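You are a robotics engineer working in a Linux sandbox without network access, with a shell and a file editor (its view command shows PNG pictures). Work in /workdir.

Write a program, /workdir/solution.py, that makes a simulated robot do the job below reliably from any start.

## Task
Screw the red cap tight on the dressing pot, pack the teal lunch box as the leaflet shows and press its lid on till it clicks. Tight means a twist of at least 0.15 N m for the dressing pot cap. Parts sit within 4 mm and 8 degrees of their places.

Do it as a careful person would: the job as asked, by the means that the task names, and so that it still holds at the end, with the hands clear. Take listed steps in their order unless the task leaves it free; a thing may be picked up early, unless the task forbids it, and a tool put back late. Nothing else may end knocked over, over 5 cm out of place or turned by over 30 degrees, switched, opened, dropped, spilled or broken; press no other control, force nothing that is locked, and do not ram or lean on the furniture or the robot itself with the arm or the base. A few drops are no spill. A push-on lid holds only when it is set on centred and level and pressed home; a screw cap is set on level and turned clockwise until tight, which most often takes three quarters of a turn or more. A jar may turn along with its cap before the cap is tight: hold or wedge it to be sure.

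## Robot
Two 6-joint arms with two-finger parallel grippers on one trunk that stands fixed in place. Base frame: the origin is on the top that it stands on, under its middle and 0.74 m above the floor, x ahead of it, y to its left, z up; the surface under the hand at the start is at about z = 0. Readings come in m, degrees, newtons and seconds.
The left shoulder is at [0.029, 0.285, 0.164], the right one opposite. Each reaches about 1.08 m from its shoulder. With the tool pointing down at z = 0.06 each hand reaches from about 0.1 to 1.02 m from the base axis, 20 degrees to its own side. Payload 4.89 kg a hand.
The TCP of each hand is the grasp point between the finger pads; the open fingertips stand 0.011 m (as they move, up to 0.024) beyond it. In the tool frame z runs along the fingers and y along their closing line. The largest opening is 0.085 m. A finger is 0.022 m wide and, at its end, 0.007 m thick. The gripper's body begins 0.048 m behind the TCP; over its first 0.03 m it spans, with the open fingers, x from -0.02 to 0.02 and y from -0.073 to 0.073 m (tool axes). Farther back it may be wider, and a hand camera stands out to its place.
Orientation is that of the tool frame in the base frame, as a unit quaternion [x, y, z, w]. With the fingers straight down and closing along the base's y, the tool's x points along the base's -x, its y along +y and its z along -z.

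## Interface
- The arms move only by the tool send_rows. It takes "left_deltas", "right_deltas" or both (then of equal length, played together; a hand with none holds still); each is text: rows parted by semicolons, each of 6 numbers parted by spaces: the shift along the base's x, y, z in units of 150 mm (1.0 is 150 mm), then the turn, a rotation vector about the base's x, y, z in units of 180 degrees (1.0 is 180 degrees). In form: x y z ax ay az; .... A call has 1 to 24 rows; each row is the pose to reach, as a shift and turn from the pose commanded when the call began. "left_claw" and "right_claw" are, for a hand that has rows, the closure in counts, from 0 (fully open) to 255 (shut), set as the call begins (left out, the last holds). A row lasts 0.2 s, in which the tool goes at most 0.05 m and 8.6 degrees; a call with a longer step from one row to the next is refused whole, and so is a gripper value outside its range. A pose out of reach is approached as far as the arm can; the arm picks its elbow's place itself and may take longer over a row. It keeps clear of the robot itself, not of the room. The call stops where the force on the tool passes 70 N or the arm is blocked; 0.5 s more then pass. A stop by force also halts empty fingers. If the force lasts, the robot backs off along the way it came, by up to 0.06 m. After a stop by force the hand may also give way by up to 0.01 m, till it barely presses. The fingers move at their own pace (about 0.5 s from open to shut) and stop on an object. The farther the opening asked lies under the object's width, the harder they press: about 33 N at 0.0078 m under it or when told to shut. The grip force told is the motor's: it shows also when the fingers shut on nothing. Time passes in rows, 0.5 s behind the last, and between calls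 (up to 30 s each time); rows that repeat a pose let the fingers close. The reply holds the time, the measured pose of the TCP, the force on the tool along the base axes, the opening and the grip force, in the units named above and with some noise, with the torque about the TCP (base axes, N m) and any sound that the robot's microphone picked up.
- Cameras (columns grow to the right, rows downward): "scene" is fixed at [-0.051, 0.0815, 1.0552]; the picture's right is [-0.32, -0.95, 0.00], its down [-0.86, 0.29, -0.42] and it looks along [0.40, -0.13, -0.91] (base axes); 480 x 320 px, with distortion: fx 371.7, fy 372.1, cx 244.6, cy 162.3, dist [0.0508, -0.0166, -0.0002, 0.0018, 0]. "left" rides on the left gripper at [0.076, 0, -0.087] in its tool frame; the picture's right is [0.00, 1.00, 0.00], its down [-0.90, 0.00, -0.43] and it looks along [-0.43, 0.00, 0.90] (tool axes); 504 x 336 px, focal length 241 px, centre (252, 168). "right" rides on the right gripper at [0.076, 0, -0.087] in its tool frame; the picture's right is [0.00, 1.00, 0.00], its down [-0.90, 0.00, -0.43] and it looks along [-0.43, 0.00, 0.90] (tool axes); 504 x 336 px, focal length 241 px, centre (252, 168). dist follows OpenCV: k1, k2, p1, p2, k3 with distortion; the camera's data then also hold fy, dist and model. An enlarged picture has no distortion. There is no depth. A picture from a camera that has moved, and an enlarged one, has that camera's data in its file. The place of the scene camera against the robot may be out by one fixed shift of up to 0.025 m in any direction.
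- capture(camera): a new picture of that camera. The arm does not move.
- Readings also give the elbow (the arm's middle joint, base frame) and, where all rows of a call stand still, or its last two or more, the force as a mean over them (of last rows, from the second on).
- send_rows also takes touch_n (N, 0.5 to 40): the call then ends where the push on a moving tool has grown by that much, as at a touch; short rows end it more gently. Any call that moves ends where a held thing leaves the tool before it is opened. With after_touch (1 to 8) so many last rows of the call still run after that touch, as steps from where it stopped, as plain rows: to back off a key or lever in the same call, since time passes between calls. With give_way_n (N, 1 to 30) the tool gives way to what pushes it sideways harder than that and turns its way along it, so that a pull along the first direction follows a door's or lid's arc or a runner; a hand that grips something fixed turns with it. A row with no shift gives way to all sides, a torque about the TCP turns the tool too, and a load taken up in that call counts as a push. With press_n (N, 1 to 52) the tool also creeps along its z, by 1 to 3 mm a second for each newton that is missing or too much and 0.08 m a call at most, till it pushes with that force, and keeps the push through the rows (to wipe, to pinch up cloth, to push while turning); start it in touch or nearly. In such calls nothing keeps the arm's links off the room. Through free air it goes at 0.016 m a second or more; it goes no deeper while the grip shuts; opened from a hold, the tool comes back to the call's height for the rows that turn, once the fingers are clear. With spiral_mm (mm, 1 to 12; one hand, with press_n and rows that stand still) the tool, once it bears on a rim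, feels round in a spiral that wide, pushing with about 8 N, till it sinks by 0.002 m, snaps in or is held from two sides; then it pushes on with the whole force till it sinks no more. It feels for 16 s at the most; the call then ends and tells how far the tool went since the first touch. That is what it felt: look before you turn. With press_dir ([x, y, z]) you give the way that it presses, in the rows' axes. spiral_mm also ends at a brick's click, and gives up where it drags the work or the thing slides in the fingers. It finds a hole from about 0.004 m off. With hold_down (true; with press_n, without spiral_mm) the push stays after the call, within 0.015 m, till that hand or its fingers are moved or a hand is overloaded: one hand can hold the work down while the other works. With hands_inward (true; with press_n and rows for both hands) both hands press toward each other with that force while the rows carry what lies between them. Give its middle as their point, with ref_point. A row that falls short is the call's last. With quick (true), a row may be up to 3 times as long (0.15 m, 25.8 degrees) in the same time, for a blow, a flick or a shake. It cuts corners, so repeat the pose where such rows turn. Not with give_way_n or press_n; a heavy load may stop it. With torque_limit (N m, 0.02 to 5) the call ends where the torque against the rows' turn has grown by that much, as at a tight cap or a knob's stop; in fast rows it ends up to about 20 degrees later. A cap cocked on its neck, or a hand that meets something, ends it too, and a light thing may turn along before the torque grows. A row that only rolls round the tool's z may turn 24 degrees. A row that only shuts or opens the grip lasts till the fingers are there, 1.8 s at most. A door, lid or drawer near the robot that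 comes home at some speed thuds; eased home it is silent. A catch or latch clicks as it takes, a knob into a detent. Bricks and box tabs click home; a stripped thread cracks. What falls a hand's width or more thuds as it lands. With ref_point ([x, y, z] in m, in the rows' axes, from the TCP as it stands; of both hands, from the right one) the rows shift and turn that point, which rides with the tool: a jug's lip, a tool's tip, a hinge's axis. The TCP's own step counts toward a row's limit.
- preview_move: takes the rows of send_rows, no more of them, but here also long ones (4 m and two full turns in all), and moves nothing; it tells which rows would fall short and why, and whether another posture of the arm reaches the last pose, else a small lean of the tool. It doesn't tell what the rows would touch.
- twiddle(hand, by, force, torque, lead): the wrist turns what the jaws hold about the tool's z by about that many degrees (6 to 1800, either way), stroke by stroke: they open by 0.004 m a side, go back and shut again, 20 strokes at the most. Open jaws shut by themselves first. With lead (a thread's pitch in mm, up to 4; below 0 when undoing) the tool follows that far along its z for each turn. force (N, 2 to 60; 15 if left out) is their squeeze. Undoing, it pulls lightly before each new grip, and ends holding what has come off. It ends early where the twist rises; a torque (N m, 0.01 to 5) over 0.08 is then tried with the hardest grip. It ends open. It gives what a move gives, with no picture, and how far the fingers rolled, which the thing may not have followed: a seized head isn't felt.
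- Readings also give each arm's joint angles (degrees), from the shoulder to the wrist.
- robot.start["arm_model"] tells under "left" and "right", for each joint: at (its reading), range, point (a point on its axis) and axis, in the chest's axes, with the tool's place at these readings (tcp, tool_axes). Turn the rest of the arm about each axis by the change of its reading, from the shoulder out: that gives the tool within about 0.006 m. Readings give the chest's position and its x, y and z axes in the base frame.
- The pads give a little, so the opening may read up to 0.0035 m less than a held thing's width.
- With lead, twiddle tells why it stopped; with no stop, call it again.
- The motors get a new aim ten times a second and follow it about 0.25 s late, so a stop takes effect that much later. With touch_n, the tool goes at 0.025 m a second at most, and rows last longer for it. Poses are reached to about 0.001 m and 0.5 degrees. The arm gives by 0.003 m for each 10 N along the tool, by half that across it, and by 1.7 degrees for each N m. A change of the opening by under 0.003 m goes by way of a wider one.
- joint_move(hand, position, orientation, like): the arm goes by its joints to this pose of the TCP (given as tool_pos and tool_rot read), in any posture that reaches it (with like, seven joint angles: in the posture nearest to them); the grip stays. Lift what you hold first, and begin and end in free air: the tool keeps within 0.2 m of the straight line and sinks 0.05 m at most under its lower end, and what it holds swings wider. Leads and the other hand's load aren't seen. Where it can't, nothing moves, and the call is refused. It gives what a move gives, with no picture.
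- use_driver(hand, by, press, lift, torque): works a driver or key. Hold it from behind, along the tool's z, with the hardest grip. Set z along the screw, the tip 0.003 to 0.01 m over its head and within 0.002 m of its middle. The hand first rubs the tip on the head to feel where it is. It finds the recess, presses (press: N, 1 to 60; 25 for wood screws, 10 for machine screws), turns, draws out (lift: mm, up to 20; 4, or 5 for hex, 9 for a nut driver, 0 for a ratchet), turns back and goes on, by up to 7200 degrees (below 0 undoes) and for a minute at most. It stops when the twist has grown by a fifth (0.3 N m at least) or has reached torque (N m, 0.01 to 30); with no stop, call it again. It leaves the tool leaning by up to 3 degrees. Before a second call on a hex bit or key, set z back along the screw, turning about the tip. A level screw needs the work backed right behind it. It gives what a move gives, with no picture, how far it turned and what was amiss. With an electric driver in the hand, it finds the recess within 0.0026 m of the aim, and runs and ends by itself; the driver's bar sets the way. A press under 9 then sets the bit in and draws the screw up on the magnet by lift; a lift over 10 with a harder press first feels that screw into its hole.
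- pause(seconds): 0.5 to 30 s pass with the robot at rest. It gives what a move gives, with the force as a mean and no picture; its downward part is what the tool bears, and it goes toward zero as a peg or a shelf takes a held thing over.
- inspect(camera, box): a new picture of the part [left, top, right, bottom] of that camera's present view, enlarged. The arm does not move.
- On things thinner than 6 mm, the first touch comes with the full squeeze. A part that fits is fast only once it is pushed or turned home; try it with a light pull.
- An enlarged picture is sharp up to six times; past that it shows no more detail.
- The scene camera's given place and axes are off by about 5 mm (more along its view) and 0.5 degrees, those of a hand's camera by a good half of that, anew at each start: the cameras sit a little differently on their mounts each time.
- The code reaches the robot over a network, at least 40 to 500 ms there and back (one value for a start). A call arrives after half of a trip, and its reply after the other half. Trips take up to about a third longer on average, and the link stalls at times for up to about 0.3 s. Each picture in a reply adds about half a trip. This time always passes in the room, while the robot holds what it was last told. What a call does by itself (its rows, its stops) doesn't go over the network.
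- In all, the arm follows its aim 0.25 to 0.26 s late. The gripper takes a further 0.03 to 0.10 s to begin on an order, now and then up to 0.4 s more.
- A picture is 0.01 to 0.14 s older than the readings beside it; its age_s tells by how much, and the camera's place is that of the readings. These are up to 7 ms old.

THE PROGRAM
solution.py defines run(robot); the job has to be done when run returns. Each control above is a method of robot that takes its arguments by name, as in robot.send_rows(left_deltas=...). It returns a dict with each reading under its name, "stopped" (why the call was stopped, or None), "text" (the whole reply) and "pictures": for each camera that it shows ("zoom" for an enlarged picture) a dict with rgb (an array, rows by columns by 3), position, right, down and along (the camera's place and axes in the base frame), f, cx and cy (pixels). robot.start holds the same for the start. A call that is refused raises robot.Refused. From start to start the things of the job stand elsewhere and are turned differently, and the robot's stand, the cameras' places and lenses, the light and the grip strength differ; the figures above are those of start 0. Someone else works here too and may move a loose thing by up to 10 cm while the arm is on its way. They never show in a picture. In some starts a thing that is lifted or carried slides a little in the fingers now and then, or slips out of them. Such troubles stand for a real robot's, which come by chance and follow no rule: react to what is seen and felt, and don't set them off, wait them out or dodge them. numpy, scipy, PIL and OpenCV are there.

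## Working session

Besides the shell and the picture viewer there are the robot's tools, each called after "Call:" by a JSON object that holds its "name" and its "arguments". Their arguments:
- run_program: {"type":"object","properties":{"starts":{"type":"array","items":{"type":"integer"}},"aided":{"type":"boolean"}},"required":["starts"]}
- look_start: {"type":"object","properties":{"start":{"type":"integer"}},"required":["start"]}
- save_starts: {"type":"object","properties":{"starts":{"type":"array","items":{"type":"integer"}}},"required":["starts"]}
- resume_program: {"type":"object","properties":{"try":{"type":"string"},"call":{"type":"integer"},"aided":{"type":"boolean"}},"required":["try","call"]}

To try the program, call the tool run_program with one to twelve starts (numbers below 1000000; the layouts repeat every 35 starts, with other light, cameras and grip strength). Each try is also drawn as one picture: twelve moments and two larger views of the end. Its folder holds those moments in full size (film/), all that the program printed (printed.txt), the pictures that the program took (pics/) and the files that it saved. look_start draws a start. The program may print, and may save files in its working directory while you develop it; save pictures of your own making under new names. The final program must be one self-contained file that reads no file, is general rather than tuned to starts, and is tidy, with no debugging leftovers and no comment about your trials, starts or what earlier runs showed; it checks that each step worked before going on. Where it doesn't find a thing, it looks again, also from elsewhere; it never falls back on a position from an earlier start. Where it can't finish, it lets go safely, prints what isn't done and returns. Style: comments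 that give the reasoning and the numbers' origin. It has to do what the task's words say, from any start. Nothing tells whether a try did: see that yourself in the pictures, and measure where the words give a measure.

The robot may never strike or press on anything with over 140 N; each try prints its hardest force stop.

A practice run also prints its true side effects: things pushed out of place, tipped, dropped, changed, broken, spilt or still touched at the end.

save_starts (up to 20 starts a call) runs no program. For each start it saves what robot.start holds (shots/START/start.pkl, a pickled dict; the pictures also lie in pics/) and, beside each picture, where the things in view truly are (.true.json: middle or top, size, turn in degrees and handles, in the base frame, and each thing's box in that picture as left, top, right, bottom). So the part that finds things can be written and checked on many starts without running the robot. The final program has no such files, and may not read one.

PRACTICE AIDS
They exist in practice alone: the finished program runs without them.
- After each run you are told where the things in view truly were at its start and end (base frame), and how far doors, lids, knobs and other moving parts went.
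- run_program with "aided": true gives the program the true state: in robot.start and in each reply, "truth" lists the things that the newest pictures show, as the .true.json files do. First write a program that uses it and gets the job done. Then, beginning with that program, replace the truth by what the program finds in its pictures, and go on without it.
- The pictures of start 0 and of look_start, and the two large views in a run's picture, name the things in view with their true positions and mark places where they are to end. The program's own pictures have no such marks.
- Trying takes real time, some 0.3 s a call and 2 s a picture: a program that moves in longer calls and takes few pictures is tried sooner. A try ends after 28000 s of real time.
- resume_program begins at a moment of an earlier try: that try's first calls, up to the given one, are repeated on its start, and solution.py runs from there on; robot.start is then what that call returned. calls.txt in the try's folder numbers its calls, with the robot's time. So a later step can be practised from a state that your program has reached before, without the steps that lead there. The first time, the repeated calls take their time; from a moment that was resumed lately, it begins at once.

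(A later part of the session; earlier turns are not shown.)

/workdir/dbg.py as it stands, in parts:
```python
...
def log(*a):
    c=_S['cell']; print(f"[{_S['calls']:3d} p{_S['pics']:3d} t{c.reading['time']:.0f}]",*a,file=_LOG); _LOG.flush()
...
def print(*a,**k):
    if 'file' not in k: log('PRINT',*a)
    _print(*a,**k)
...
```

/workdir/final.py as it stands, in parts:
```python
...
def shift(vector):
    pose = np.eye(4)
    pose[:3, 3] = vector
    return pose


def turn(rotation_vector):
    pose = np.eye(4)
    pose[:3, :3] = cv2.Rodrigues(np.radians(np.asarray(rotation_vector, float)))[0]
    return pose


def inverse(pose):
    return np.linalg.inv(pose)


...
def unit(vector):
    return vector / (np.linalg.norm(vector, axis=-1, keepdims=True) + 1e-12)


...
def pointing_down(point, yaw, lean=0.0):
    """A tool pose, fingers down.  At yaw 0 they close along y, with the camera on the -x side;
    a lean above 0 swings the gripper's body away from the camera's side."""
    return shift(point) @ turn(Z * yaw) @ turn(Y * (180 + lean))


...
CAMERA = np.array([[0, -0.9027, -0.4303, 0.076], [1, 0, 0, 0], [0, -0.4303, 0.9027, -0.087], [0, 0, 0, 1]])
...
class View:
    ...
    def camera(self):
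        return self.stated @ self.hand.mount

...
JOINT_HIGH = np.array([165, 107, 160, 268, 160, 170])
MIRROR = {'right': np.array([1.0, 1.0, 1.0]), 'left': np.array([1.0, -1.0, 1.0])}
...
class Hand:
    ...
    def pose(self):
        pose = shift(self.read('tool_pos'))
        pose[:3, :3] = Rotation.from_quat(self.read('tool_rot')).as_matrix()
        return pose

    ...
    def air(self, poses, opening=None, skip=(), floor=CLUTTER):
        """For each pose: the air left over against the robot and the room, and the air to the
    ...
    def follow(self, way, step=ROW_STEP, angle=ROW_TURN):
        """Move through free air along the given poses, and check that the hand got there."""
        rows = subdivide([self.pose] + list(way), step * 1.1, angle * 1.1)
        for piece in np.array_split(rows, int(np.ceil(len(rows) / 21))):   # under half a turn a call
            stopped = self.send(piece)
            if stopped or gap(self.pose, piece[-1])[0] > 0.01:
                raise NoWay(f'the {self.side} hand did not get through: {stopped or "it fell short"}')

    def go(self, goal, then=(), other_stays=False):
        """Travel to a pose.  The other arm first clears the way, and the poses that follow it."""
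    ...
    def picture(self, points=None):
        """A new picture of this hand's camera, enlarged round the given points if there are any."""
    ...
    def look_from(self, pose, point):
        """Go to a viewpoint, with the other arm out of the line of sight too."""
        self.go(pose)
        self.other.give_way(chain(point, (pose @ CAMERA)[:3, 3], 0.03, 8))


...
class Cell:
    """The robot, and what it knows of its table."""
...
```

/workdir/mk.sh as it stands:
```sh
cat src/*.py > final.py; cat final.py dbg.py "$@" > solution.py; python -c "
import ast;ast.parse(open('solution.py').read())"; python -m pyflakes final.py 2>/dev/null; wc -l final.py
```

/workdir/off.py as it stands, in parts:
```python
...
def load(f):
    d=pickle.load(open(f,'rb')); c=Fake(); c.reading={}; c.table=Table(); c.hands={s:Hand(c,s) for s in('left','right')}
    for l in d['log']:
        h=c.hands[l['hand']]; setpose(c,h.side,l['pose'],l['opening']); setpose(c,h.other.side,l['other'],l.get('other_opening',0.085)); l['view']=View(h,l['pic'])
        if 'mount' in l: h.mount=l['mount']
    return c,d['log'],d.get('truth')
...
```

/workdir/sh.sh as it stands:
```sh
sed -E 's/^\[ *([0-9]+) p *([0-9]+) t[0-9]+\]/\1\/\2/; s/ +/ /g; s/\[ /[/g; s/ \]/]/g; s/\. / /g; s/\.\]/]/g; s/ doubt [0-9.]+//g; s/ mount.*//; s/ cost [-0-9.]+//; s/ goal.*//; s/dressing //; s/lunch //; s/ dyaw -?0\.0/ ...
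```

```bash
cd /workdir; cat runs/025_start15/log.txt | sh sh.sh 260 | sed -n 1,90p; tail -3 v/sim2.txt
```

```text
19/9 calibrate right at [209 -101 33] err [0.6 -0.4 -0] tilt 0.0/0 dyaw 0.6 [0.95, 0.54]
30/14 calibrate left at [208 -101 33] err [0.3 -0.4 -0] tilt 0.0/0 dyaw 0.3 [0.94, 0.54]
36/18 ex lid at [407 -469 26] err [0.4 -0.3 0] tilt 0.0/0 dyaw -0.1 sh [0.98 0.71]
42/22 ex ice brick at [220 241 15] err [-0.3 -0.2 -0.4] tilt 7.0/7 sh [0.99 0.98]
48/26 ex salad tub at [496 209 27] err [0.2 -0.4 0.4] tilt 5.8/6 dyaw -0.6 sh [0.79 0.94]
54/30 ex fork at [332 150 20] err [-0.5 -0.2 -0] tilt 0.0/0 dyaw -0.2 sh [0.98 0.78]
60/34 ex chickpea tub at [409 -90 28] err [0.2 0.2 -0] tilt 0.0/0 dyaw 0.4 sh [0.79 0.83]
66/38 ex pot at [334 -221 32] err [0.2 -0.4 0.2] tilt 13.1/14 sh [0.93 0.98]
73/42 ex cap at [142 -224 7] err [-1.1 0.3 0.2] tilt 15.9/0 sh [0.93 0.92]
79/46 ex cap at [143 -224 7] err [-0.1 -0.1 -0] tilt 0.0/0 sh [0.97 0.86]
85/50 ex pot at [335 -222 32] err [1 -0.6 -0.3] tilt 13.9/14 sh [0.95 0.95]
85/50 relocate pot
85/50 pick pot right lean 0 open 0.066 tool yaw -90
89/51 feel False off [-0.6 0.3 0.1] [0.1 -0.2 0] last fit pot at [335 -222 32] err [1 -0.9 -0.3] tilt 13.9/14 sh [0.98]
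91/51 pick grip 0.042 42.5
92/51 r {} [344.5 -213.4 133.2] j6 72.1 F [-0.4, 0.0, 0.5] T [0.04, 0.04, -0.02] 0.0 row 7 (right hand): the held thing left the tool; the commanded pose is now the []
92/51 ! the pot slipped out of the fingers.
99/55 ex cap at [143 -224 7] err [0 -0.2 0] tilt 0.0/0 sh [0.87 0.81]
105/59 ex pot at [488 -152 21] err [0.5 0.6 0.2] tilt 90.8/90 sh [0.94 0.9]
105/59 relocate pot
105/59 ! no hand can take the pot where it lies.
111/63 ex cap at [143 -224 7] err [-0.2 0.4 -0] tilt 0.0/0 sh [0.88 0.92]
117/67 ex pot at [488 -153 22] err [0.5 0.3 0.8] tilt 88.6/90 sh [0.94 0.74]
117/67 relocate pot
117/67 pick pot right lean 75 open 0.056 tool yaw 94
127/68 feel True off [-1.2 0.2 1] [0.1 0.4 0] last fit pot at [487 -153 22] err [-1 0 1.2] tilt 88.6/90 sh [0.95]
129/68 pick grip 0.0421 42.5
130/68 r {} [410.2 -199.2 124.5] j6 -163.8 F [-0.1, -0.8, -0.1] T [0.0, 0.0, 0.0] 0.0004 row 12 (right hand): the held thing left the tool; the commanded pose is now th ['heard: thud']
130/68 ! the pot slipped out of the fingers.
137/72 ex cap at [143 -225 7] err [0.4 -0.9 -0] tilt 0.0/0 sh [0.99 1]
143/76 ex pot at [459 -164 20] err [0.7 0.4 -0.8] tilt 90.4/90 sh [0.97 0.87]
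143/76 relocate pot
143/76 pick pot right lean 75 open 0.047 tool yaw 160
147/77 feel False off [-0.2 0.1 0.7] [0 -0 -0.1] last fit pot at [458 -164 23] err [0.4 -0.4 2] tilt 90.4/90 sh [0.97]
149/77 pick grip 0.0421 42.7
151/78 in hand pot at [421 -201 108] err [-0.2 -0.7 0.9] tilt 89.4/90 moved [-0.1 0.5 0.8] [-0.1 -0.7 0.2] sh [0.95] [101]
154/78 feel True off [0.1 0.3 21.4] [0 -0.1 0.2]
154/78 release pot 0
162/82 ex pot at [420 -208 21] err [-0.1 -0.8 0.4] tilt 90.6/90 sh [0.95 1]
162/82 relocate pot
162/82 pick pot left lean 45 open 0.056 tool yaw 180
168/83 feel False off [0.2 -0.4 1.4] [-0 0 0.2] last fit pot at [420 -207 20] err [-0.1 -0.3 -1.3] tilt 90.6/90 sh [0.98]
170/83 pick grip 0.0416 42.2
173/84 in hand pot at [360 -21 117] err [0.5 -0.6 -0.4] tilt 1.3/1 moved [0.5 0 0.3] [-0.1 1 0.1] sh [0.82] [100]
181/84 feel True off [1.4 0.4 20.5] [-0.1 0.1 0.3]
181/84 release pot 0
190/88 ex pot at [361 -19 28] err [-0.4 0.3 0] tilt 0.0/0 sh [0.96 0.97]
190/88 stand_pot right (np.int64(40), 160)
190/88 relocate cap
190/88 pick cap left lean 15 open 0.049 tool yaw 2
194/88 l {} [110.7 -169.7 159.8] j6 79.5 F [-0.2, 0.0, -0.4] T [0.01, 0.01, 0.0] 0.0488 row 12 (left hand): the arm was blocked; the commanded pose is now the measured []
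194/88 FELL left [0.111 -0.17 0.16] [0.117 -0.226 0.111] [78 17.7 0 99.6 119.7 104.6 79.5] [0.025 0.071] [0.143] ['time: 331.9', "left joints allow a turn about the tool's z of: [250.0, -90.0]", 'the left upper arm leant on something, up to 47 N', 'hardest pre
194/88 ! the left hand did not get through: stopped in row 12 (left hand): the arm was blocked; the commanded pose is now the measured one.
202/92 ex cap at [143 -224 7] err [-0.4 -0.3 -0] tilt 0.0/0 sh [1 0.86]
208/96 ex pot at [361 -19 28] err [-0.3 -0.4 0] tilt 0.0/0 sh [0.82 0.93]
208/96 stand_pot right (np.int64(40), 160)
208/96 relocate cap
208/96 pick cap right lean 15 open 0.049 tool yaw -63
214/97 feel False off [1.3 -1.5 -0.3] [-0.1 0.2 -0.1] last fit cap at [143 -224 7] err [79.1 3.9 0] tilt 0.0/0 sh [0.93]
215/97 ! the fingers shut to 0 mm instead of 44 mm.
223/101 ex cap at [64 -228 7] err [-0.3 0.2 0] tilt 0.0/0 sh [0.94 0.93]
231/105 ex pot at [361 -19 28] err [-0.5 0 0] tilt 0.0/0 sh [0.89 0.62]
231/105 stand_pot right (np.int64(40), 160)
231/105 relocate cap
231/105 pick cap left lean 15 open 0.058 tool yaw 1
236/105 l {} [44.9 -101 400] j6 45.0 F [0.0, 0.1, -0.4] T [0.0, -0.03, -0.01] 0.058 row 4 (left hand): the arm was blocked (upper arm on something outside); the co []
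236/105 FELL left [0.045 -0.101 0.4] [0.038 -0.228 0.109] [79.4 -0.4 0 84.3 89.3 95.5 45] [0.015 0.314] [0.172] ['time: 417.1', "left joints allow a turn about the tool's z of: [220.0, -130.0]", 'the left upper arm leant on something, up to 187 N', 'hardest pr
236/105 ! the left hand did not get through: stopped in row 4 (left hand): the arm was blocked (upper arm on something outside); the commanded pose is now the measured one.
237/105 l {} [39.4 -90.6 416.9] j6 41.5 F [0.2, 0.9, 0.1] T [-0.02, -0.02, -0.02] 0.058 row 3 (left hand): the arm was blocked (upper arm on something outside); the co []
237/105 FELL left [0.039 -0.091 0.417] [-0.009 0.026 0.6] [79.4 -1.5 0 82.9 86.8 94.7 41.5] [0.009 0.331] [0.182] ['time: 423.2', "left joints allow a turn about the tool's z of: [210.0, -130.0]", 'the left upper arm leant on something, up to 221 N', 'hardest 
238/105 l {} [33.8 -77 439.6] j6 36.3 F [0.6, 0.4, -0.1] T [-0.01, -0.03, -0.01] 0.058 row 4 (left hand): the arm was blocked (upper arm on something outside); the co []
238/105 FELL left [0.034 -0.077 0.44] [-0.009 0.026 0.6] [79.4 -2.6 0.1 80.3 82.4 93.9 36.3] [0.009 0.353] [0.194] ['time: 430.8', "left joints allow a turn about the tool's z of: [210.0, -130.0]", 'the left upper arm leant on something, up to 197 N', 'hardest
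239/105 l {} [24.6 -57.7 469.5] j6 29.5 F [0.0, 0.1, -0.5] T [-0.01, 0.01, 0.01] 0.058 row 3 (left hand): the arm was blocked; the commanded pose is now the measured []
239/105 FELL left [0.025 -0.058 0.47] [-0.009 0.026 0.6] [79.5 -4.3 0.1 77.3 77.7 92.8 29.5] [0.015 0.383] [0.212] ['time: 433.1', "left joints allow a turn about the tool's z of: [200.0, -140.0]", 'the left upper arm leant on something, up to 139 N', 'hardest
240/105 r {} [367.9 -669.6 594.4] j6 1.3 F [0.2, 0.4, 0.3] T [0.0, -0.01, 0.0] 0.0119 row 2 (left hand): the arm was blocked (upper arm on something outside); the co []
240/105 FELL right [0.368 -0.67 0.594] [0.063 -0.226 0.123] [-58.7 -4.1 0 54.7 50.7 90.2 1.3] [0.082 0.504] [0.205] ['time: 434.1', "right joints allow a turn about the tool's z of: [170.0, -170.0]", 'the left upper arm leant on something, up to 83 N', 'hardes
245/107 FELL right [0.045 -0.232 0.12] [0.017 -0.245 0.115] [47 -55.5 0 151 92.4 88.9 -152.6] [0.003 0.03] [0.119] ['time: 444.0', "right hand out of reach, approached as far as the arm can: row 2 (row 2: the arm would meet the robot's body; short by 0.004 m a
246/107 FELL right [0.047 -0.226 0.121] [0.062 -0.2 0.124] [47 -54.9 0 151.1 94.3 88.2 -132.9] [0.002 0.03] [0.119] ['time: 445.5', "right hand out of reach, approached as far as the arm can: row 4 (row 4: the arm would meet the robot's body; short by 0.004 m 
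249/109 ex cap at [64 -228 7] err [0.1 -0.3 -0] tilt 0.0/0 sh [1 1]
250/109 l {} [8.6 -17.5 532.8] j6 15.9 F [0.0, -0.4, 0.0] T [-0.04, 0.03, 0.02] 0.058 row 4 (left hand): the arm was blocked (upper arm on something outside); the co []
250/109 FELL left [0.009 -0.018 0.533] [-0.009 0.026 0.6] [79.6 -5.8 0.1 68.3 66.3 91 15.9] [0.017 0.447] [0.166] ['time: 449.6', "left joints allow a turn about the tool's z of: [190.0, -160.0]", 'the left upper arm leant on something, up to 68 N', 'hardest p
256/113 ex pot at [361 -19 28] err [-0.1 0.1 0] tilt 0.0/0 sh [0.93 0.9]
256/113 stand_pot right (np.int64(40), 160)
256/113 relocate cap
256/113 pick cap left lean 15 open 0.058 tool yaw 9
259/113 l {} [122.6 -202.8 119.5] j6 76.3 F [-0.7, 0.5, 1.3] T [0.01, 0.0, -0.01] 0.058 row 11 (left hand): the arm was blocked; the commanded pose is now the measured []
259/113 FELL left [0.123 -0.203 0.12] [0.039 -0.232 0.109] [77.7 24.1 0.1 97.5 125.3 104.9 76.3] [0.042 0.033] [0.124] ['time: 469.7', "left joints allow a turn about the tool's z of: [250.0, -90.0]", 'the left upper arm leant on something, up to 64 N', 'harde
259/113 ! the left hand did not get through: stopped in row 11 (left hand): the arm was blocked; the commanded pose is now the measured one.
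260/113 l {} [123.8 -203 121] j6 76.0 F [-0.4, -1.0, -0.5] T [-0.01, 0.01, -0.04] 0.058 row 2 (left hand): the arm was blocked (upper arm on something outside); the co []
260/113 FELL left [0.124 -0.203 0.121] [0.366 0.163 0.25] [77.6 24 0.2 97.5 125.1 104.9 76] [0.043 0.034] [0.124] ['time: 473.1', "left joints allow a turn about the tool's z of: [250.0, -100.0]", 'the left upper arm leant on something, up to 119 N', 'hardest 
20 FAIL 1145s cpu 181 ['32x reloc chickpea tub', '8x !the chickpea tub cannot be taken from its top. @pack>put_in>fetch_for_box>fetch', '1x Not done: pack the chickpea tub, pack the fork, check the packing, press the lid on.']
42 ok 773s cpu 113 ['16x reloc cap', '4x !the cap cannot be taken from its top. @cap_pot>screw_cap_on>fetch']
59 ok 558s cpu 48 ['9x reloc dressing pot', '2x !the pot does not come to stand where it can be capped. @cap_pot>screw_cap_on>stand_pot']
```

View /workdir/runs/025_start15/film.png

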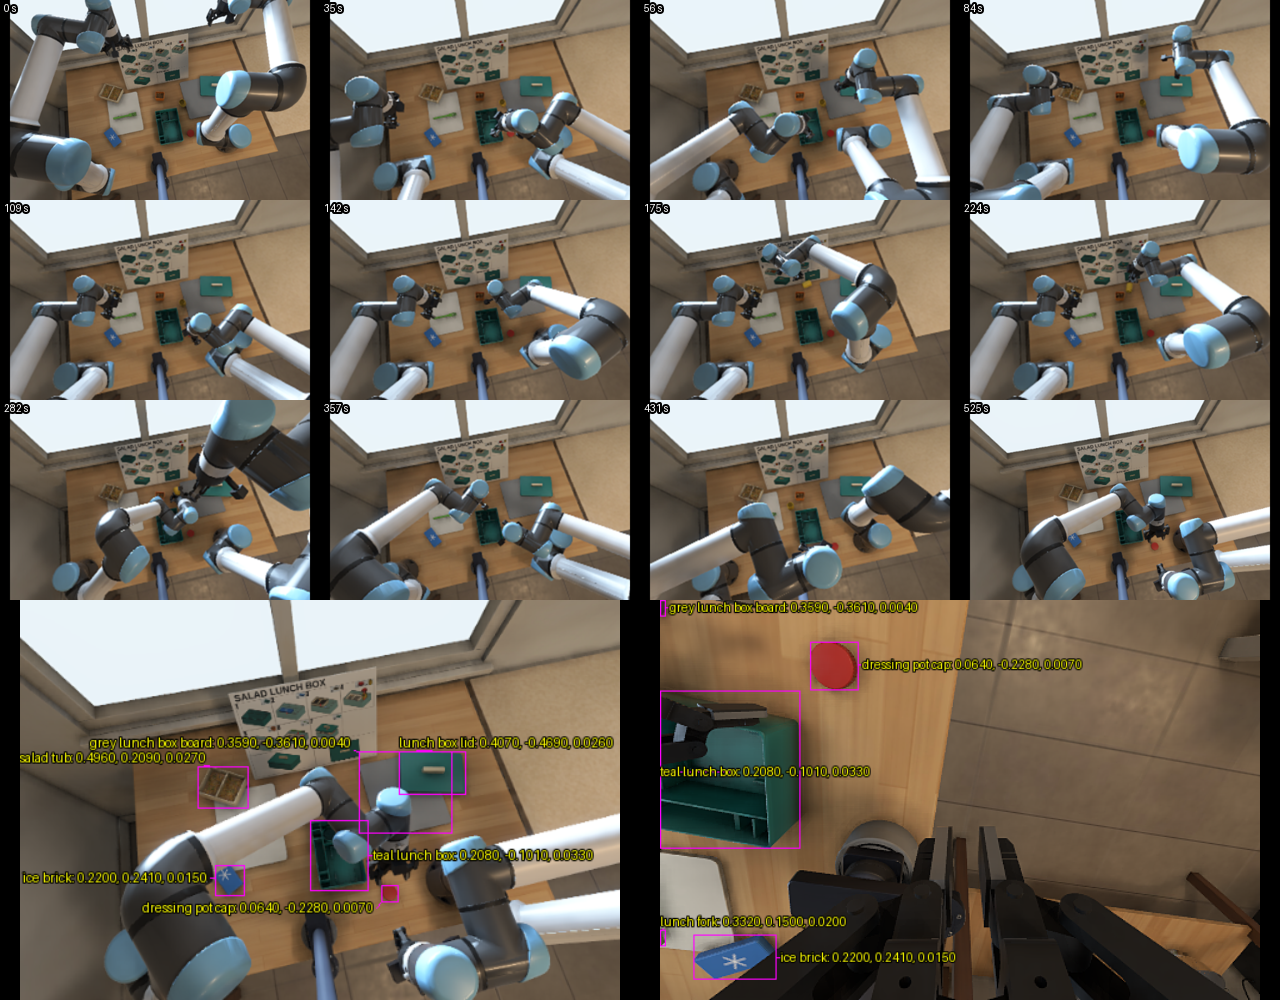

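```bash
cd /workdir; grep FELL runs/025_start15/log.txt | cut -c1-700 | head -3; ls runs/025_start15/pics | tail -12; ls; cat v/starts.txt | head -30 | cut -c1-200
```

```text
[194 p 88 t332] FELL left [ 0.111 -0.17   0.16 ] [ 0.117 -0.226  0.111] [ 78.   17.7   0.   99.6 119.7 104.6  79.5] [0.025 0.071] [0.143] ['time: 331.9', "left joints allow a turn about the tool's z of: [250.0, -90.0]", 'the left upper arm leant on something, up to 47 N', 'hardest press of base, trunk or arm so far: 39 N', 'stops so far: 1', 'stopped in row 12 (left hand): the arm was blocked; the commanded pose is now the measured one']
[236 p105 t417] FELL left [ 0.045 -0.101  0.4  ] [ 0.038 -0.228  0.109] [79.4 -0.4  0.  84.3 89.3 95.5 45. ] [0.015 0.314] [0.172] ['time: 417.1', "left joints allow a turn about the tool's z of: [220.0, -130.0]", 'the left upper arm leant on something, up to 187 N', 'hardest press of base, trunk or arm so far: 187 N', 'stops so far: 2', 'stopped in row 4 (left hand): the arm was blocked (upper arm on something outside); the commanded pose is now the measured one']
[237 p105 t423] FELL left [ 0.039 -0.091  0.417] [-0.009  0.026  0.6  ] [79.4 -1.5  0.  82.9 86.8 94.7 41.5] [0.009 0.331] [0.182] ['time: 423.2', "left joints allow a turn about the tool's z of: [210.0, -130.0]", 'the left upper arm leant on something, up to 221 N', 'hardest press of base, trunk or arm so far: 221 N', 'stops so far: 3', 'stopped in row 3 (left hand): the arm was blocked (upper arm on something outside); the commanded pose is now the measured one']
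307_zoom.json
307_zoom.png
309_right.json
309_right.png
310_zoom.json
310_zoom.png
312_right.json
312_right.png
313_zoom.json
313_zoom.png
319_zoom.json
319_zoom.png
__pycache__
collect.py
data
dbg.py
dev.py
e1.py
e2.py
e3.py
e4.py
e5.py
ed.py
exp_base.py
final.py
fit0.py
fit1.py
fit2.py
fit3.py
fit4.py
lg.sh
mk.sh
mont.py
off.py
pics
room.py
runs
sh.sh
shots
showc.py
sim.py
solution.py
src
src_020
src_023
start0
t_box.py
t_cal.py
t_cal2.py
t_cal3.py
t_cal4.py
t_col.py
t_edge.py
t_ex.py
t_fit.py
t_in.py
t_kin.py
t_low.py
t_m.py
t_mk.py
t_one.py
t_prof.py
t_sb.py
t_self.py
t_self2.py
t_shape.py
t_shape2.py
t_show.py
t_side.py
t_spot.py
t_t.py
t_v.py
t_way.py
t_x.py
v
x_explore.py
0 [0.5335, 0.1745, 0.3058] [0.5901, -0.2966, 0.2907] [-0.0, -0.0001, 0.1641] [-0.05  0.08  1.06]
     teal lunch box [0.278, 0.027, 0.033] [0.2, 0.135, 0.066] -94.0 0
     ice brick [0.169, 0.275, 0.015] [0.11, 0.055, 0.016] 69.0 8
     salad tub [0.454, 0.272, 0.026] [0.127, 0.097, 0.04] 2.0 6
     chickpea tub [0.218, -0.131, 0.034] [0.058, 0.046, 0.056] 109.0 11
     dressing pot [0.128, -0.235, 0.021] [0.042, 0.042, 0.056] -86.0 90
     lunch fork [0.282, 0.25, 0.02] [0.145, 0.022, 0.008] -90.0 0
     lunch box lid [0.371, -0.367, 0.024] [0.208, 0.142, 0.036] 177.0 3
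     lunch box leafle [0.559, -0.015, 0.133] [0.42, 0.193, 0.265] -93.0 0
     white lunch box  [0.306, 0.25, 0.008] [0.2, 0.26, 0.016] -90.0 0
     grey lunch box b [0.306, -0.265, 0.004] [0.24, 0.26, 0.008] -90.0 0
1 [0.4741, 0.4116, 0.3544] [0.466, -0.0907, 0.3504] [0.0001, 0.0001, 0.164] [-0.27 -1.28  1.12]
     teal lunch box [0.204, 0.092, 0.033] [0.2, 0.135, 0.066] -174.0 0
     ice brick [0.381, 0.203, 0.012] [0.11, 0.055, 0.016] -132.0 4
     salad tub [0.448, 0.412, 0.028] [0.127, 0.097, 0.04] -124.0 0
     chickpea tub [0.299, -0.03, 0.033] [0.058, 0.046, 0.056] -8.0 14
     dressing pot [0.154, -0.031, 0.028] [0.042, 0.042, 0.056] -141.0 0
     lunch fork [0.333, 0.353, 0.02] [0.145, 0.022, 0.008] -89.0 0
     dressing pot cap [0.236, -0.163, 0.015] [0.044, 0.044, 0.014] -105.0 0
     lunch box lid [0.428, -0.242, 0.025] [0.208, 0.142, 0.036] 94.0 3
     lunch box leafle [0.606, 0.1, 0.133] [0.42, 0.193, 0.265] -90.0 0
     grey lunch box b [0.356, -0.165, 0.004] [0.24, 0.26, 0.008] -90.0 0
     white lunch box  [0.357, 0.353, 0.008] [0.2, 0.26, 0.016] -89.0 0
2 [0.5283, 0.3331, 0.2891] [0.5493, -0.1128, 0.2926] [0.0, -0.0001, 0.1642] [ 0.03 -0.62  0.63]
     teal lunch box [0.372, 0.114, 0.033] [0.2, 0.135, 0.066] -87.0 0
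     ice brick [0.21, 0.325, 0.014] [0.11, 0.055, 0.016] -179.0 6
     salad tub [0.463, 0.439, 0.028] [0.127, 0.097, 0.04] -179.0 0
     chickpea tub [0.195, 0.053, 0.028] [0.058, 0.046, 0.056] 59.0 0
     dressing pot [0.208, -0.237, 0.032] [0.042, 0.042, 0.056] 171.0 15
     lunch fork [0.33, 0.363, 0.02] [0.145, 0.022, 0.008] -89.0 0
```

```bash
cd /workdir; cat runs/025_start16/log.txt | sh sh.sh 200 | sed -n 8,75p
```

```text
66/38 ex pot at [235 -360 36] err [-0.1 0 -0] tilt 0.0/0 sh [0.99 0.96]
72/42 ex cap at [406 -488 7] err [-0.2 0.3 -0] tilt 0.0/0 sh [0.98 0.95]
78/46 ex cap at [406 -488 7] err [0.1 0 -0] tilt 0.0/0 sh [0.97 0.98]
84/50 ex pot at [235 -360 36] err [0 -0.1 0] tilt 0.0/0 sh [0.95 0.92]
84/50 stand_pot left (np.int64(300), 160)
84/50 relocate cap
84/50 pick cap right lean 0 open 0.068 tool yaw 8
96/51 feel False off [0.8 -0.5 -1.3] [0.1 0.2 -0.1] last fit cap at [405 -488 7] err [-0.5 0 -0] tilt 0.0/0 sh [0.98]
98/51 pick grip 0.0442 28.1
99/51 r {} [359.5 -507.5 110.5] j6 18.4 F [0.0, -1.0, 0.9] T [0.0, 0.0, 0.02] 0.0 row 10 (right hand): the held thing left the tool; the commanded pose is now th []
99/51 ! the cap slipped out of the fingers.
106/55 ex cap at [334 -469 7] err [-0.1 -0.3 0.1] tilt 178.0/180 sh [1 0.99]
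112/59 ex pot at [235 -360 36] err [0.2 0.2 0] tilt 0.0/0 sh [0.96 0.92]
112/59 stand_pot left (np.int64(300), 160)
112/59 relocate cap
112/59 pick cap right lean 135 open 0.068 tool yaw -88
119/60 feel False off [0.4 0.3 1.1] [-0.1 0.3 0] last fit cap at [334 -469 7] err [-0.1 -0.1 0.1] tilt 178.0/180 sh [0.98]
121/60 pick grip 0.0442 28.0
124/61 in hand cap at [381 -485 110] err [0.2 -0.7 0.7] tilt 90.6/91 moved [0.1 -0.1 -0.4] [0 0.2 0] sh [0.72, 0.71, 0.72, 0.57, 0.71, 0.67] [94]
131/61 feel True off [0.9 -0.8 20.3] [-0.2 0 -0.1]
131/61 release cap 0
139/65 ex cap at [381 -488 22] err [-0.2 -0.1 0.5] tilt 90.2/90 sh [1 1]
139/65 relocate cap
139/65 pick cap right lean 45 open 0.068 tool yaw -103
150/66 feel False off [-1 0.5 -0.4] [0.1 -0 -0.3] last fit cap at [381 -488 22] err [0.1 -0.1 -0.5] tilt 90.2/90 sh [1]
152/66 pick grip 0.0441 28.9
154/67 in hand cap at [381 -549 96] err [-0.7 -0.4 1.3] tilt 0.4/180 moved [0 -0.1 0.5] [-0.1 -0.1 0.1] sh [0.84] [95]
156/67 feel True off [-1.2 -0.1 20.3] [0.1 0.3 -0.3]
156/67 release cap 0
164/71 ex cap at [380 -547 8] err [-0.1 -0.2 0.6] tilt 179.9/180 sh [0.99 1]
164/71 relocate cap
164/71 pick cap right lean 135 open 0.068 tool yaw -110
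169/72 feel False off [-1.4 1.6 -0.1] [0.1 -0.1 -0.1] last fit cap at [380 -547 8] err [-0.1 -0.3 0.6] tilt 179.9/180 sh [0.98]
171/72 pick grip 0.0441 28.3
173/73 in hand cap at [424 -545 106] err [3.3 2.3 -0.3] tilt 68.5/91 moved [3.4 -0.3 -2.1] [-0.1 -21.1 0.5] sh [0.65, 0.67, 0.76] [93]
179/73 feel True off [0.1 -1.2 21.9] [-0 -0.3 -0.1]
179/73 release cap 0
187/77 ex cap at [394 -551 7] err [0.2 0.1 0.1] tilt 175.7/180 sh [0.99 1]
187/77 relocate cap
187/77 pick cap right lean 135 open 0.068 tool yaw 15
198/78 feel False off [0.4 0.6 0] [-0.1 0.1 -0.3] last fit cap at [395 -551 7] err [0.7 0.1 0.1] tilt 175.7/180 sh [0.98]
200/78 pick grip 0.0442 28.7
203/79 in hand cap at [378 -507 110] err [0.5 -0.2 -0] tilt 90.7/89 moved [0.3 -0.1 -0.1] [0 1.1 0] sh [0.79] [94]
211/79 feel True off [0.5 -0.1 19.6] [-0.1 -0.2 -0]
211/79 release cap 0
219/83 ex cap at [380 -508 22] err [0.1 -0.2 0.3] tilt 90.2/90 sh [1 1]
219/83 ! the cap cannot be taken from its top.
225/87 ex cap at [380 -508 22] err [0.3 -0 -0.3] tilt 90.2/90 sh [0.91 1]
231/91 ex pot at [235 -360 36] err [0.3 -0.1 0] tilt 0.0/0 sh [0.95 0.9]
231/91 stand_pot left (np.int64(300), 160)
231/91 relocate cap
231/91 pick cap right lean 45 open 0.068 tool yaw 13
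240/92 feel False off [-0.2 0.3 -0.3] [0 0.2 -0.4] last fit cap at [380 -507 22] err [-0.1 0.7 -0.4] tilt 90.2/90 sh [0.8]
242/92 pick grip 0.044 28.3
244/93 in hand cap at [384 -508 95] err [0.9 -0 0.5] tilt 1.9/1 moved [-0.5 -0.1 -0.7] [0 -1.8 0] sh [0.87] [93]
250/93 feel True off [0.2 -0 20.2] [-0 -0.3 0.2]
250/93 release cap 0
258/97 ex cap at [380 -507 7] err [-0.4 -0.2 -0] tilt 0.0/0 sh [1 0.98]
258/97 relocate cap
258/97 pick cap right lean 15 open 0.068 tool yaw 11
267/98 feel False off [-1.1 -1.2 0.2] [0.1 0 -0] last fit cap at [380 -507 7] err [-0 -0.4 -0] tilt 0.0/0 sh [1]
269/98 pick grip 0.0443 28.5
271/99 in hand cap at [378 -526 95] err [-0.8 -0.3 -0.1] tilt 0.6/0 moved [0.2 -0.1 0] [0 0.7 0] sh [0.88] [91]
273/99 feel True off [0.1 -1.1 20] [0 0.1 -0.1]
273/99 release cap 0
281/103 ex cap at [381 -528 7] err [0.7 -0.3 -0] tilt 0.0/0 sh [0.99 1]
281/103 relocate cap
281/103 pick cap right lean 0 open 0.058 tool yaw 17
```

```bash
cd /workdir; cat room.py | head -40; ls shots | tr '\n' ' '; cat mont.py; cat e4.py | head -30; grep -E "^[0-9]|leafle" v/starts.txt | cut -c1-130 | paste - - | awk '{print $1, $11,$12,$13, $17,$18,$19,$20,$21,$22,$23,$24,$25,$26}' | head -30
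```

```text
import pickle,numpy as np,cv2,json
from mont import mont
def cam(i):
    s=pickle.load(open(f'shots/{i}/start.pkl','rb')); return s,s['pictures']['scene']
def proj(p,X):
    M=np.array([p['right'],p['down'],p['along']]); q=(np.array(X,float)-p['position'])@M.T
    K=np.array([[p['f'],0,p['cx']],[0,p['fy'],p['cy']],[0,0,1]])
    return cv2.projectPoints(q.reshape(-1,3),np.zeros(3),np.zeros(3),K,p['dist'])[0][:,0]
def ray(p,uv):
    M=np.array([p['right'],p['down'],p['along']]);K=np.array([[p['f'],0,p['cx']],[0,p['fy'],p['cy']],[0,0,1]])
    n=cv2.undistortPoints(np.array([[uv]],float),K,p['dist'])[0,0]; d=np.r_[n,1]@M; return d/np.linalg.norm(d)
def tri(obs):
    A=np.zeros((3,3));b=np.zeros(3)
    for i,uv in obs:
        p=cam(i)[1]; d=ray(p,uv); N=np.eye(3)-np.outer(d,d); A+=N; b+=N@p['position']
    return np.linalg.solve(A,b).round(3)
def onz(i,uv,z):
    p=cam(i)[1]; d=ray(p,uv); return (p['position']+d*(z-p['position'][2])/d[2]).round(3)
if __name__=='__main__':
    ims=[]
    for i in (14,3,18,1):
        s,p=cam(i); im=cv2.resize(p['rgb'][:,:,::-1],None,fx=2,fy=2,interpolation=cv2.INTER_CUBIC)
        for z in np.arange(0,0.7,0.1):
            u=proj(p,[[0,0,z]])[0]*2; cv2.circle(im,(int(u[0]),int(u[1])),2,(0,255,255),-1)
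        ims.append(im)
    mont(ims,'v/a.png',2,labels=(14,3,18,1))
0 1 10 11 12 13 14 15 16 17 18 19 2 20 21 22 3 4 5 6 7 8 9 import sys, cv2, numpy as np
def mont(files, out, cols=3, scale=1.0, labels=None):
    ims=[cv2.imread(f) if isinstance(f,str) else f for f in files]
    h=max(i.shape[0] for i in ims); w=max(i.shape[1] for i in ims)
    rows=(len(ims)+cols-1)//cols
    M=np.zeros((rows*h,cols*w,3),np.uint8)
    for k,i in enumerate(ims):
        i=i.copy()
        if labels: cv2.putText(i,str(labels[k]),(4,16),0,0.55,(0,255,255),2)
        M[k//cols*h:k//cols*h+i.shape[0],k%cols*w:k%cols*w+i.shape[1]]=i
    if scale!=1: M=cv2.resize(M,None,fx=scale,fy=scale,interpolation=cv2.INTER_AREA if scale<1 else cv2.INTER_CUBIC)
    cv2.imwrite(out,M)
if __name__=='__main__':
    mont(sys.argv[3:],sys.argv[1],int(sys.argv[2]),labels=[f.split('/')[-1][:-4] for f in sys.argv[3:]])
def _run(robot):
    c=Cell(robot)
    for hand in c.hands.values(): hand.follow([shift(Z * max(0, 0.36 - hand.pose[2, 3])) @ hand.pose])
    for side,hand in c.hands.items(): hand.go(pointing_down(np.array([0.32,-0.24,0.38])*MIRROR[side],0,22))
    for side in('right','left'):
      h=c.hands[side]; h.set_opening(0.056)
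      if side=='left':
          h.other.go(h.other.compose([-40,0.4,0.4,-60,0,0]))
      for r in(0.083,0.10,0.115,0.13,0.15):
        P=shift([0.06+r*np.sin(.15),-0.42+r*np.cos(.15),0])
        O=[(y,l) for y in range(0,360,10) for l in range(-50,51,10)]
        T=np.array([P@pinch_pose(y,0.044,0.003,0,l) for y,l in O]); body,th=h.air(T,0.056,(),0); body[th<0]=-2
        for k in np.argsort(-body)[:2]:
            if body[k]<-0.9: log(side,r,'none'); break
            hi=shift(-T[k][:3,2]*0.1+Z*0.05)@T[k]; s=h.pose
            w=next(h.routes(hi),None); rows=([] if w is None else list(w[np.linspace(0,len(w)-1,8).astype(int)]))+[hi,T[k]]
            text=';'.join(' '.join(f'{v:.5f}' for v in np.append((row[:3,3]-s[:3,3])/0.15,turn_between(s,row)/180)) for row in rows)
            t=robot.preview_move(**{side+'_deltas':text})['text']
            log(side,r,O[k],round(body[k],3),len(rows),t[:190].replace('\n',' ').replace('hand would fall short','').replace('the arm would ',''))
0 [-0.05 0.08 1.06] [0.559, -0.015, 0.133] [0.42, 0.193, 0.265] -93.0 0  
1 [-0.27 -1.28 1.12] [0.606, 0.1, 0.133] [0.42, 0.193, 0.265] -90.0 0  
2 [ 0.03 -0.62 leafle [0.606, 0.082, 0.133] [0.42, 0.193, 0.265] -88.0 0 
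3 [-0.43 0.79 1.54] [0.567, 0.029, 0.133] [0.42, 0.193, 0.265] -90.0 0  
4 [0.04 0.01 1.1 leafle [0.573, -0.072, 0.133] [0.42, 0.193, 0.265] -90.0 0 
5 [0.05 0.05 1.08] [0.607, 0.012, 0.133] [0.42, 0.193, 0.265] -88.0 0  
6 [ 0.04 -0.03 leafle [0.606, 0.0, 0.133] [0.42, 0.193, 0.265] -90.0 0 
7 [-0.1 -1.18 0.89] [0.609, -0.062, 0.133] [0.42, 0.193, 0.265] -90.0 0  
8 [ 0.08 -0.77 leafle [0.6, -0.04, 0.133] [0.42, 0.193, 0.265] -89.0 0 
9 [0.06 0.04 1.11] [0.605, -0.048, 0.133] [0.42, 0.193, 0.265] -91.0 0  
10 [-0.13 0.06 1.04] [0.609, 0.046, 0.133] [0.42, 0.193, 0.265] -89.0 0  
11 [0.01 0.14 1.03] [0.62, -0.022, 0.133] [0.42, 0.193, 0.265] -90.0 0  
12 [ 0.11 -0.25 leafle [0.62, -0.053, 0.133] [0.42, 0.193, 0.265] -89.0 0 
13 [0.05 0.72 0.69] [0.605, -0.059, 0.133] [0.42, 0.193, 0.265] -89.0 0  
14 [-0.27 -0.75 1.53] [0.618, 0.111, 0.133] [0.42, 0.193, 0.265] -89.0 0  
15 [ 0.03 -0.03 leafle [0.606, -0.1, 0.133] [0.42, 0.193, 0.265] -90.0 0 
16 [ 0.04 -0.1 leafle [0.61, -0.053, 0.133] [0.42, 0.193, 0.265] -92.0 0 
17 [ 0.06 -0.1 leafle [0.609, 0.123, 0.133] [0.42, 0.193, 0.265] -90.0 0 
18 [-0.13 0.8 0.66] [0.621, 0.154, 0.133] [0.42, 0.193, 0.265] -89.0 0  
19 [0. 0.05 1.14] [0.556, 0.05, 0.133] [0.42, 0.193, 0.265] -90.0 0  
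20 [ 0.08 -0.7 leafle [0.606, 0.0, 0.133] [0.42, 0.193, 0.265] -90.0 0 
21 [ 0.03 -0.86 leafle [0.606, -0.1, 0.133] [0.42, 0.193, 0.265] -90.0 0 
22 [-0.09 -0.2 1.42] [0.62, -0.004, 0.133] [0.42, 0.193, 0.265] -91.0 0  
```

```bash
cd /workdir; cat > e6.py <<'EOF'
def _run(robot):
    global JOINT_LOW, JOINT_HIGH
    JOINT_LOW=JOINT_LOW.copy(); JOINT_HIGH=JOINT_HIGH.copy(); JOINT_LOW[0]=-60; JOINT_HIGH[0]=62
    c=Cell(robot)
    for hand in c.hands.values(): hand.follow([shift(Z * max(0, 0.36 - hand.pose[2, 3])) @ hand.pose])
    for side,hand in c.hands.items(): hand.go(pointing_down(np.array([0.32,-0.24,0.38])*MIRROR[side],0,22))
    for h in c.hands.values(): h.picture()
    rng=np.random.default_rng(1)
    for side,target,eyes in (('right',[-0.35,0.5,0],([0.15,-0.1,0.5],[0.3,0.1,0.6],[0.1,-0.25,0.35])),('left',[-0.35,0.5,0],([0.2,0.25,0.7],)),
                             ('left',[-0.35,-0.5,0],([0.2,0.1,0.5],[0.3,-0.1,0.65])),('right',[-0.6,0,0],([0.25,-0.2,0.65],)),('right',[0.1,-1.2,0],([0.3,-0.45,0.55],))):
        h=c.hands[side]
        for eye in eyes:
            opts=[]
            for _ in range(400):
                e=np.array(eye)+rng.normal(0,0.05,3); d=unit(np.array(target)-e)
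                r=unit(np.cross(d,Z)); cam=np.eye(4); cam[:3,:3]=np.array([r,np.cross(d,r),d]).T; cam[:3,3]=e
                cam=cam@turn(Z*rng.uniform(-180,180))@turn(X*-12)
                opts.append(cam@inverse(CAMERA))
            opts=np.array(opts); b,t=h.air(opts); ok=(b>0.01)&(t>0.03)&(opts[:,2,2]<-0.05)
            o=sorted(opts[ok],key=lambda p:p[2,2])
            for p in o[:8]:
                try:
                    h.look_from(p,np.array(target)*0.5+p[:3,3]*0.5); v=h.picture(); log(side,target,v.camera[:3,3].round(2),_S['pics']); break
                except Trouble as e: log(e)
            else: log('none',side,target,eye,ok.sum())
EOF
sh mk.sh e6.py
```

```text
1984 final.py
```

Call:
{"name": "run_program", "arguments": {"starts": [15,18], "aided": true}}

```text
start 15: the program ran to its end; ended at 69 s after 31 calls; force stops 0; side effects: none; picture: runs/026_start15/film.png
truly, at the start (base frame, m): teal lunch box middle [0.208, -0.101, 0.033], turned -3.0 degrees; ice brick middle [0.22, 0.241, 0.015], turned 26.0 degrees; salad tub middle [0.496, 0.209, 0.027], turned -120.0 degrees; chickpea tub middle [0.409, -0.09, 0.028], turned -105.0 degrees; dressing pot middle [0.334, -0.221, 0.032], turned 13.0 degrees; lunch fork middle [0.332, 0.15, 0.02], turned -90.0 degrees; dressing pot cap middle [0.143, -0.224, 0.007], turned 134.0 degrees; lunch box lid middle [0.407, -0.469, 0.026], turned 76.0 degrees; lunch box leaflet middle [0.606, -0.1, 0.133], turned -90.0 degrees; white lunch box board middle [0.356, 0.15, 0.008], turned -90.0 degrees; grey lunch box board middle [0.359, -0.361, 0.004], turned -89.0 degrees
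truly, at the end (base frame, m): teal lunch box middle [0.208, -0.101, 0.033], turned -3.0 degrees; ice brick middle [0.22, 0.241, 0.015], turned 26.0 degrees; salad tub middle [0.496, 0.209, 0.027], turned -120.0 degrees; chickpea tub middle [0.409, -0.09, 0.028], turned -105.0 degrees; dressing pot middle [0.334, -0.221, 0.032], turned 13.0 degrees; lunch fork middle [0.332, 0.15, 0.02], turned -90.0 degrees; dressing pot cap middle [0.143, -0.224, 0.007], turned 134.0 degrees; lunch box lid middle [0.407, -0.469, 0.026], turned 76.0 degrees
real 87 cpu 4 calls 31 pics 10

start 18: the program ran to its end; ended at 68 s after 31 calls; force stops 0; side effects: none; picture: runs/026_start18/film.png
truly, at the start (base frame, m): teal lunch box middle [0.219, 0.091, 0.033], turned 162.0 degrees; ice brick middle [0.227, 0.431, 0.016], turned -116.0 degrees; salad tub middle [0.415, 0.417, 0.028], turned 173.0 degrees; dressing pot middle [0.129, -0.257, 0.028], turned -64.0 degrees; lunch fork middle [0.311, 0.359, 0.02], turned -98.0 degrees; dressing pot cap middle [0.412, -0.049, 0.015], turned 1.0 degrees; lunch box lid middle [0.382, -0.207, 0.026], turned 84.0 degrees; lunch box leaflet middle [0.621, 0.154, 0.133], turned -89.0 degrees; grey lunch box board middle [0.353, -0.164, 0.004], turned -87.0 degrees; white lunch box board middle [0.335, 0.356, 0.008], turned -98.0 degrees
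truly, at the end (base frame, m): teal lunch box middle [0.219, 0.091, 0.033], turned 162.0 degrees; ice brick middle [0.227, 0.431, 0.016], turned -116.0 degrees; salad tub middle [0.415, 0.417, 0.028], turned 173.0 degrees; chickpea tub middle [0.244, -0.183, 0.036], turned 175.0 degrees; lunch fork middle [0.311, 0.359, 0.02], turned -98.0 degrees; dressing pot cap middle [0.412, -0.049, 0.015], turned 1.0 degrees; lunch box lid middle [0.382, -0.207, 0.026], turned 84.0 degrees
real 85 cpu 4 calls 31 pics 10
```

```bash
cd /workdir; cat runs/026_start15/log.txt; ls runs/026_start15/pics; python mont.py v/a.png 3 $(ls runs/026_start15/pics/*.png | tail -8)
```

```text
[  9 p  3 t14] right [-0.35, 0.5, 0] [0.13 0.   0.53] 3
[ 11 p  4 t16] right [-0.35, 0.5, 0] [0.2  0.1  0.66] 4
[ 13 p  5 t19] right [-0.35, 0.5, 0] [ 0.12 -0.18  0.47] 5
[ 15 p  6 t24] left [-0.35, 0.5, 0] [0.09 0.21 0.74] 6
[ 21 p  7 t43] left [-0.35, -0.5, 0] [ 0.23 -0.03  0.57] 7
[ 23 p  8 t45] left [-0.35, -0.5, 0] [ 0.22 -0.12  0.71] 8
[ 27 p  9 t58] right [-0.6, 0, 0] [ 0.17 -0.13  0.73] 9
[ 31 p 10 t69] right [0.1, -1.2, 0] [ 0.29 -0.48  0.67] 10
000_left.json
000_left.png
000_right.json
000_right.png
000_scene.json
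000_scene.png
006_right.json
006_right.png
007_left.json
007_left.png
011_right.json
011_right.png
013_right.json
013_right.png
015_right.json
015_right.png
018_left.json
018_left.png
027_left.json
027_left.png
029_left.json
029_left.png
035_right.json
035_right.png
040_right.json
040_right.png
```

View /workdir/v/a.png

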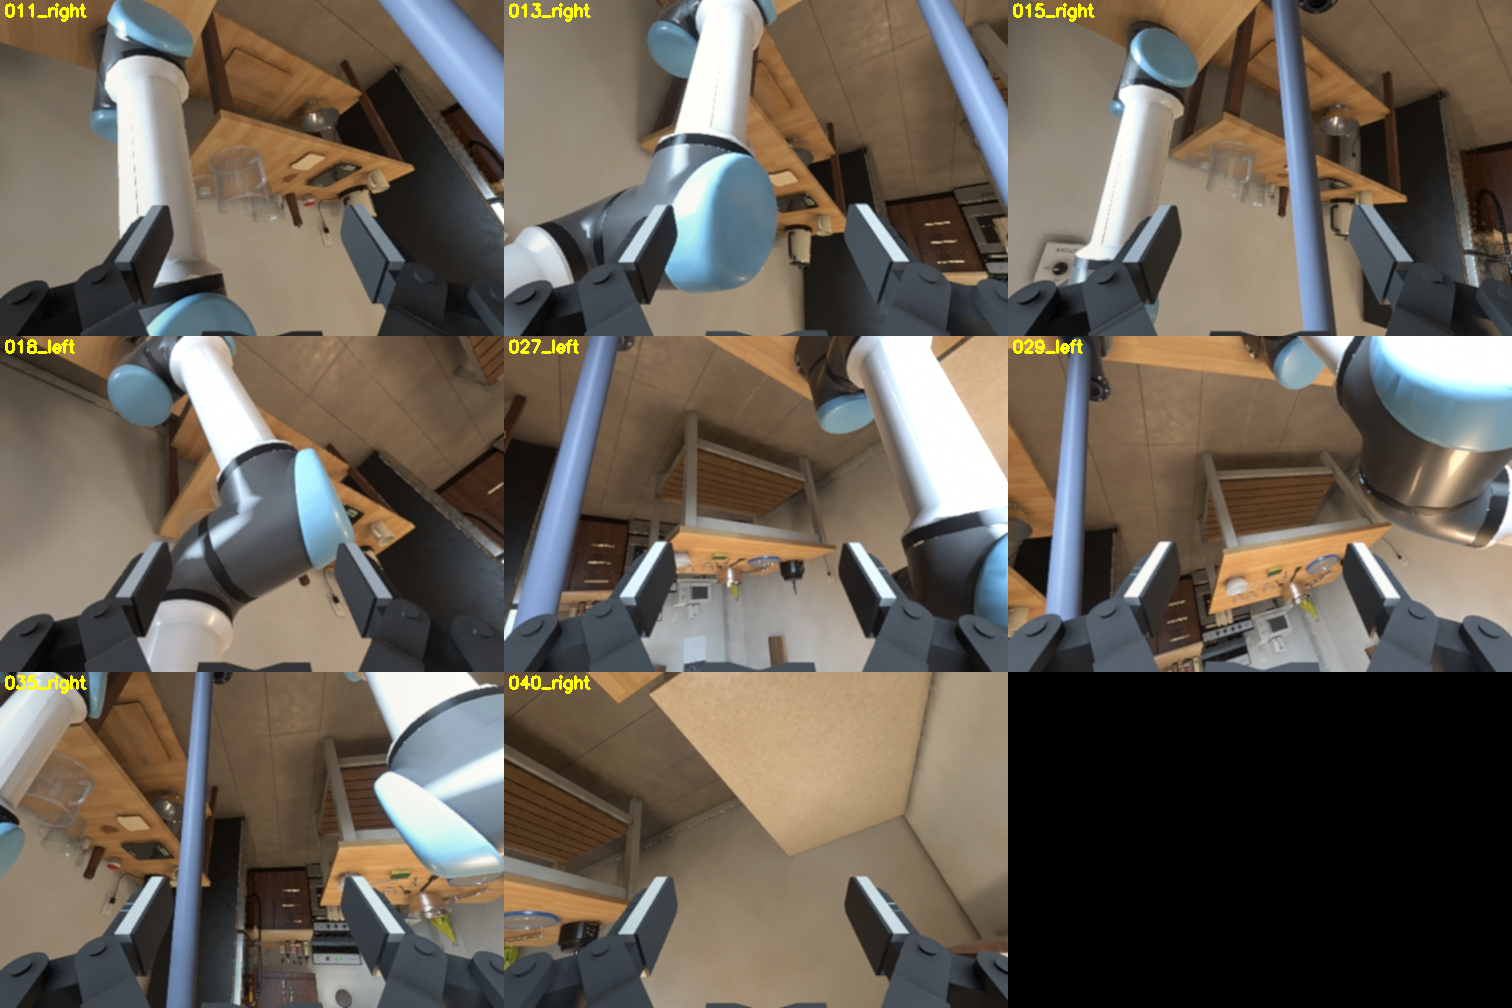

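```bash
cd /workdir; cat > t_r.py <<'EOF'
import json,numpy as np,glob
def ray(run,n,uv):
    p=json.load(open(glob.glob(f'runs/{run}/pics/{n:03d}_*.json')[0])); p=p.get('camera',p) if isinstance(p.get('camera'),dict) else p
    M=np.array([p['right'],p['down'],p['along']]); d=np.r_[(np.array(uv)-[p['cx'],p['cy']])/p['f'],1]@M
    return np.array(p['position']),d/np.linalg.norm(d)
def tri(run,obs):
    A=np.zeros((3,3));b=np.zeros(3);R=[ray(run,*o) for o in obs]
    for e,d in R: N=np.eye(3)-np.outer(d,d); A+=N; b+=N@e
    x=np.linalg.solve(A,b); return x.round(3),[round(float(np.linalg.norm(np.cross(x-e,d))),3) for e,d in R]
def onz(run,n,uv,z):
    e,d=ray(run,n,uv); return (e+d*(z-e[2])/d[2]).round(3)
if __name__=='__main__':
    r='026_start15'
    print('near',tri(r,[(11,(221,110)),(15,(221,113))]))
    print('wall',tri(r,[(18,(162,196)),(15,(163,156)),(13,(137,146))]))
    print('far',tri(r,[(11,(414,168)),(15,(398,200)),(18,(415,191)),(35,(209,213))]))
    print('jug top',tri(r,[(11,(243,200)),(15,(218,188))]))
    print('jug bottom',tri(r,[(11,(234,157)),(15,(224,150))]))
    print('trolley',tri(r,[(27,(169,191)),(29,(216,213)),(35,(332,168))]))
    print('trolley2',tri(r,[(27,(332,210)),(29,(381,186))]))
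EOF
python t_r.py; python mont.py v/a.png 3 $(ls runs/026_start18/pics/*.png | tail -8 | head -3)
```

```text
near (array([-0.172,  0.417,  0.096]), [0.004, 0.004])
wall (array([-0.152,  0.85 ,  0.15 ]), [0.005, 0.002, 0.007])
far (array([-1.368,  0.403,  0.13 ]), [0.004, 0.003, 0.001, 0.004])
jug top (array([-0.277,  0.545,  0.298]), [0.002, 0.002])
jug bottom (array([-0.27 ,  0.535,  0.158]), [0.001, 0.001])
trolley (array([-0.835, -0.362,  0.137]), [0.017, 0.024, 0.008])
trolley2 (array([-0.845, -1.542,  0.136]), [0.002, 0.002])
```

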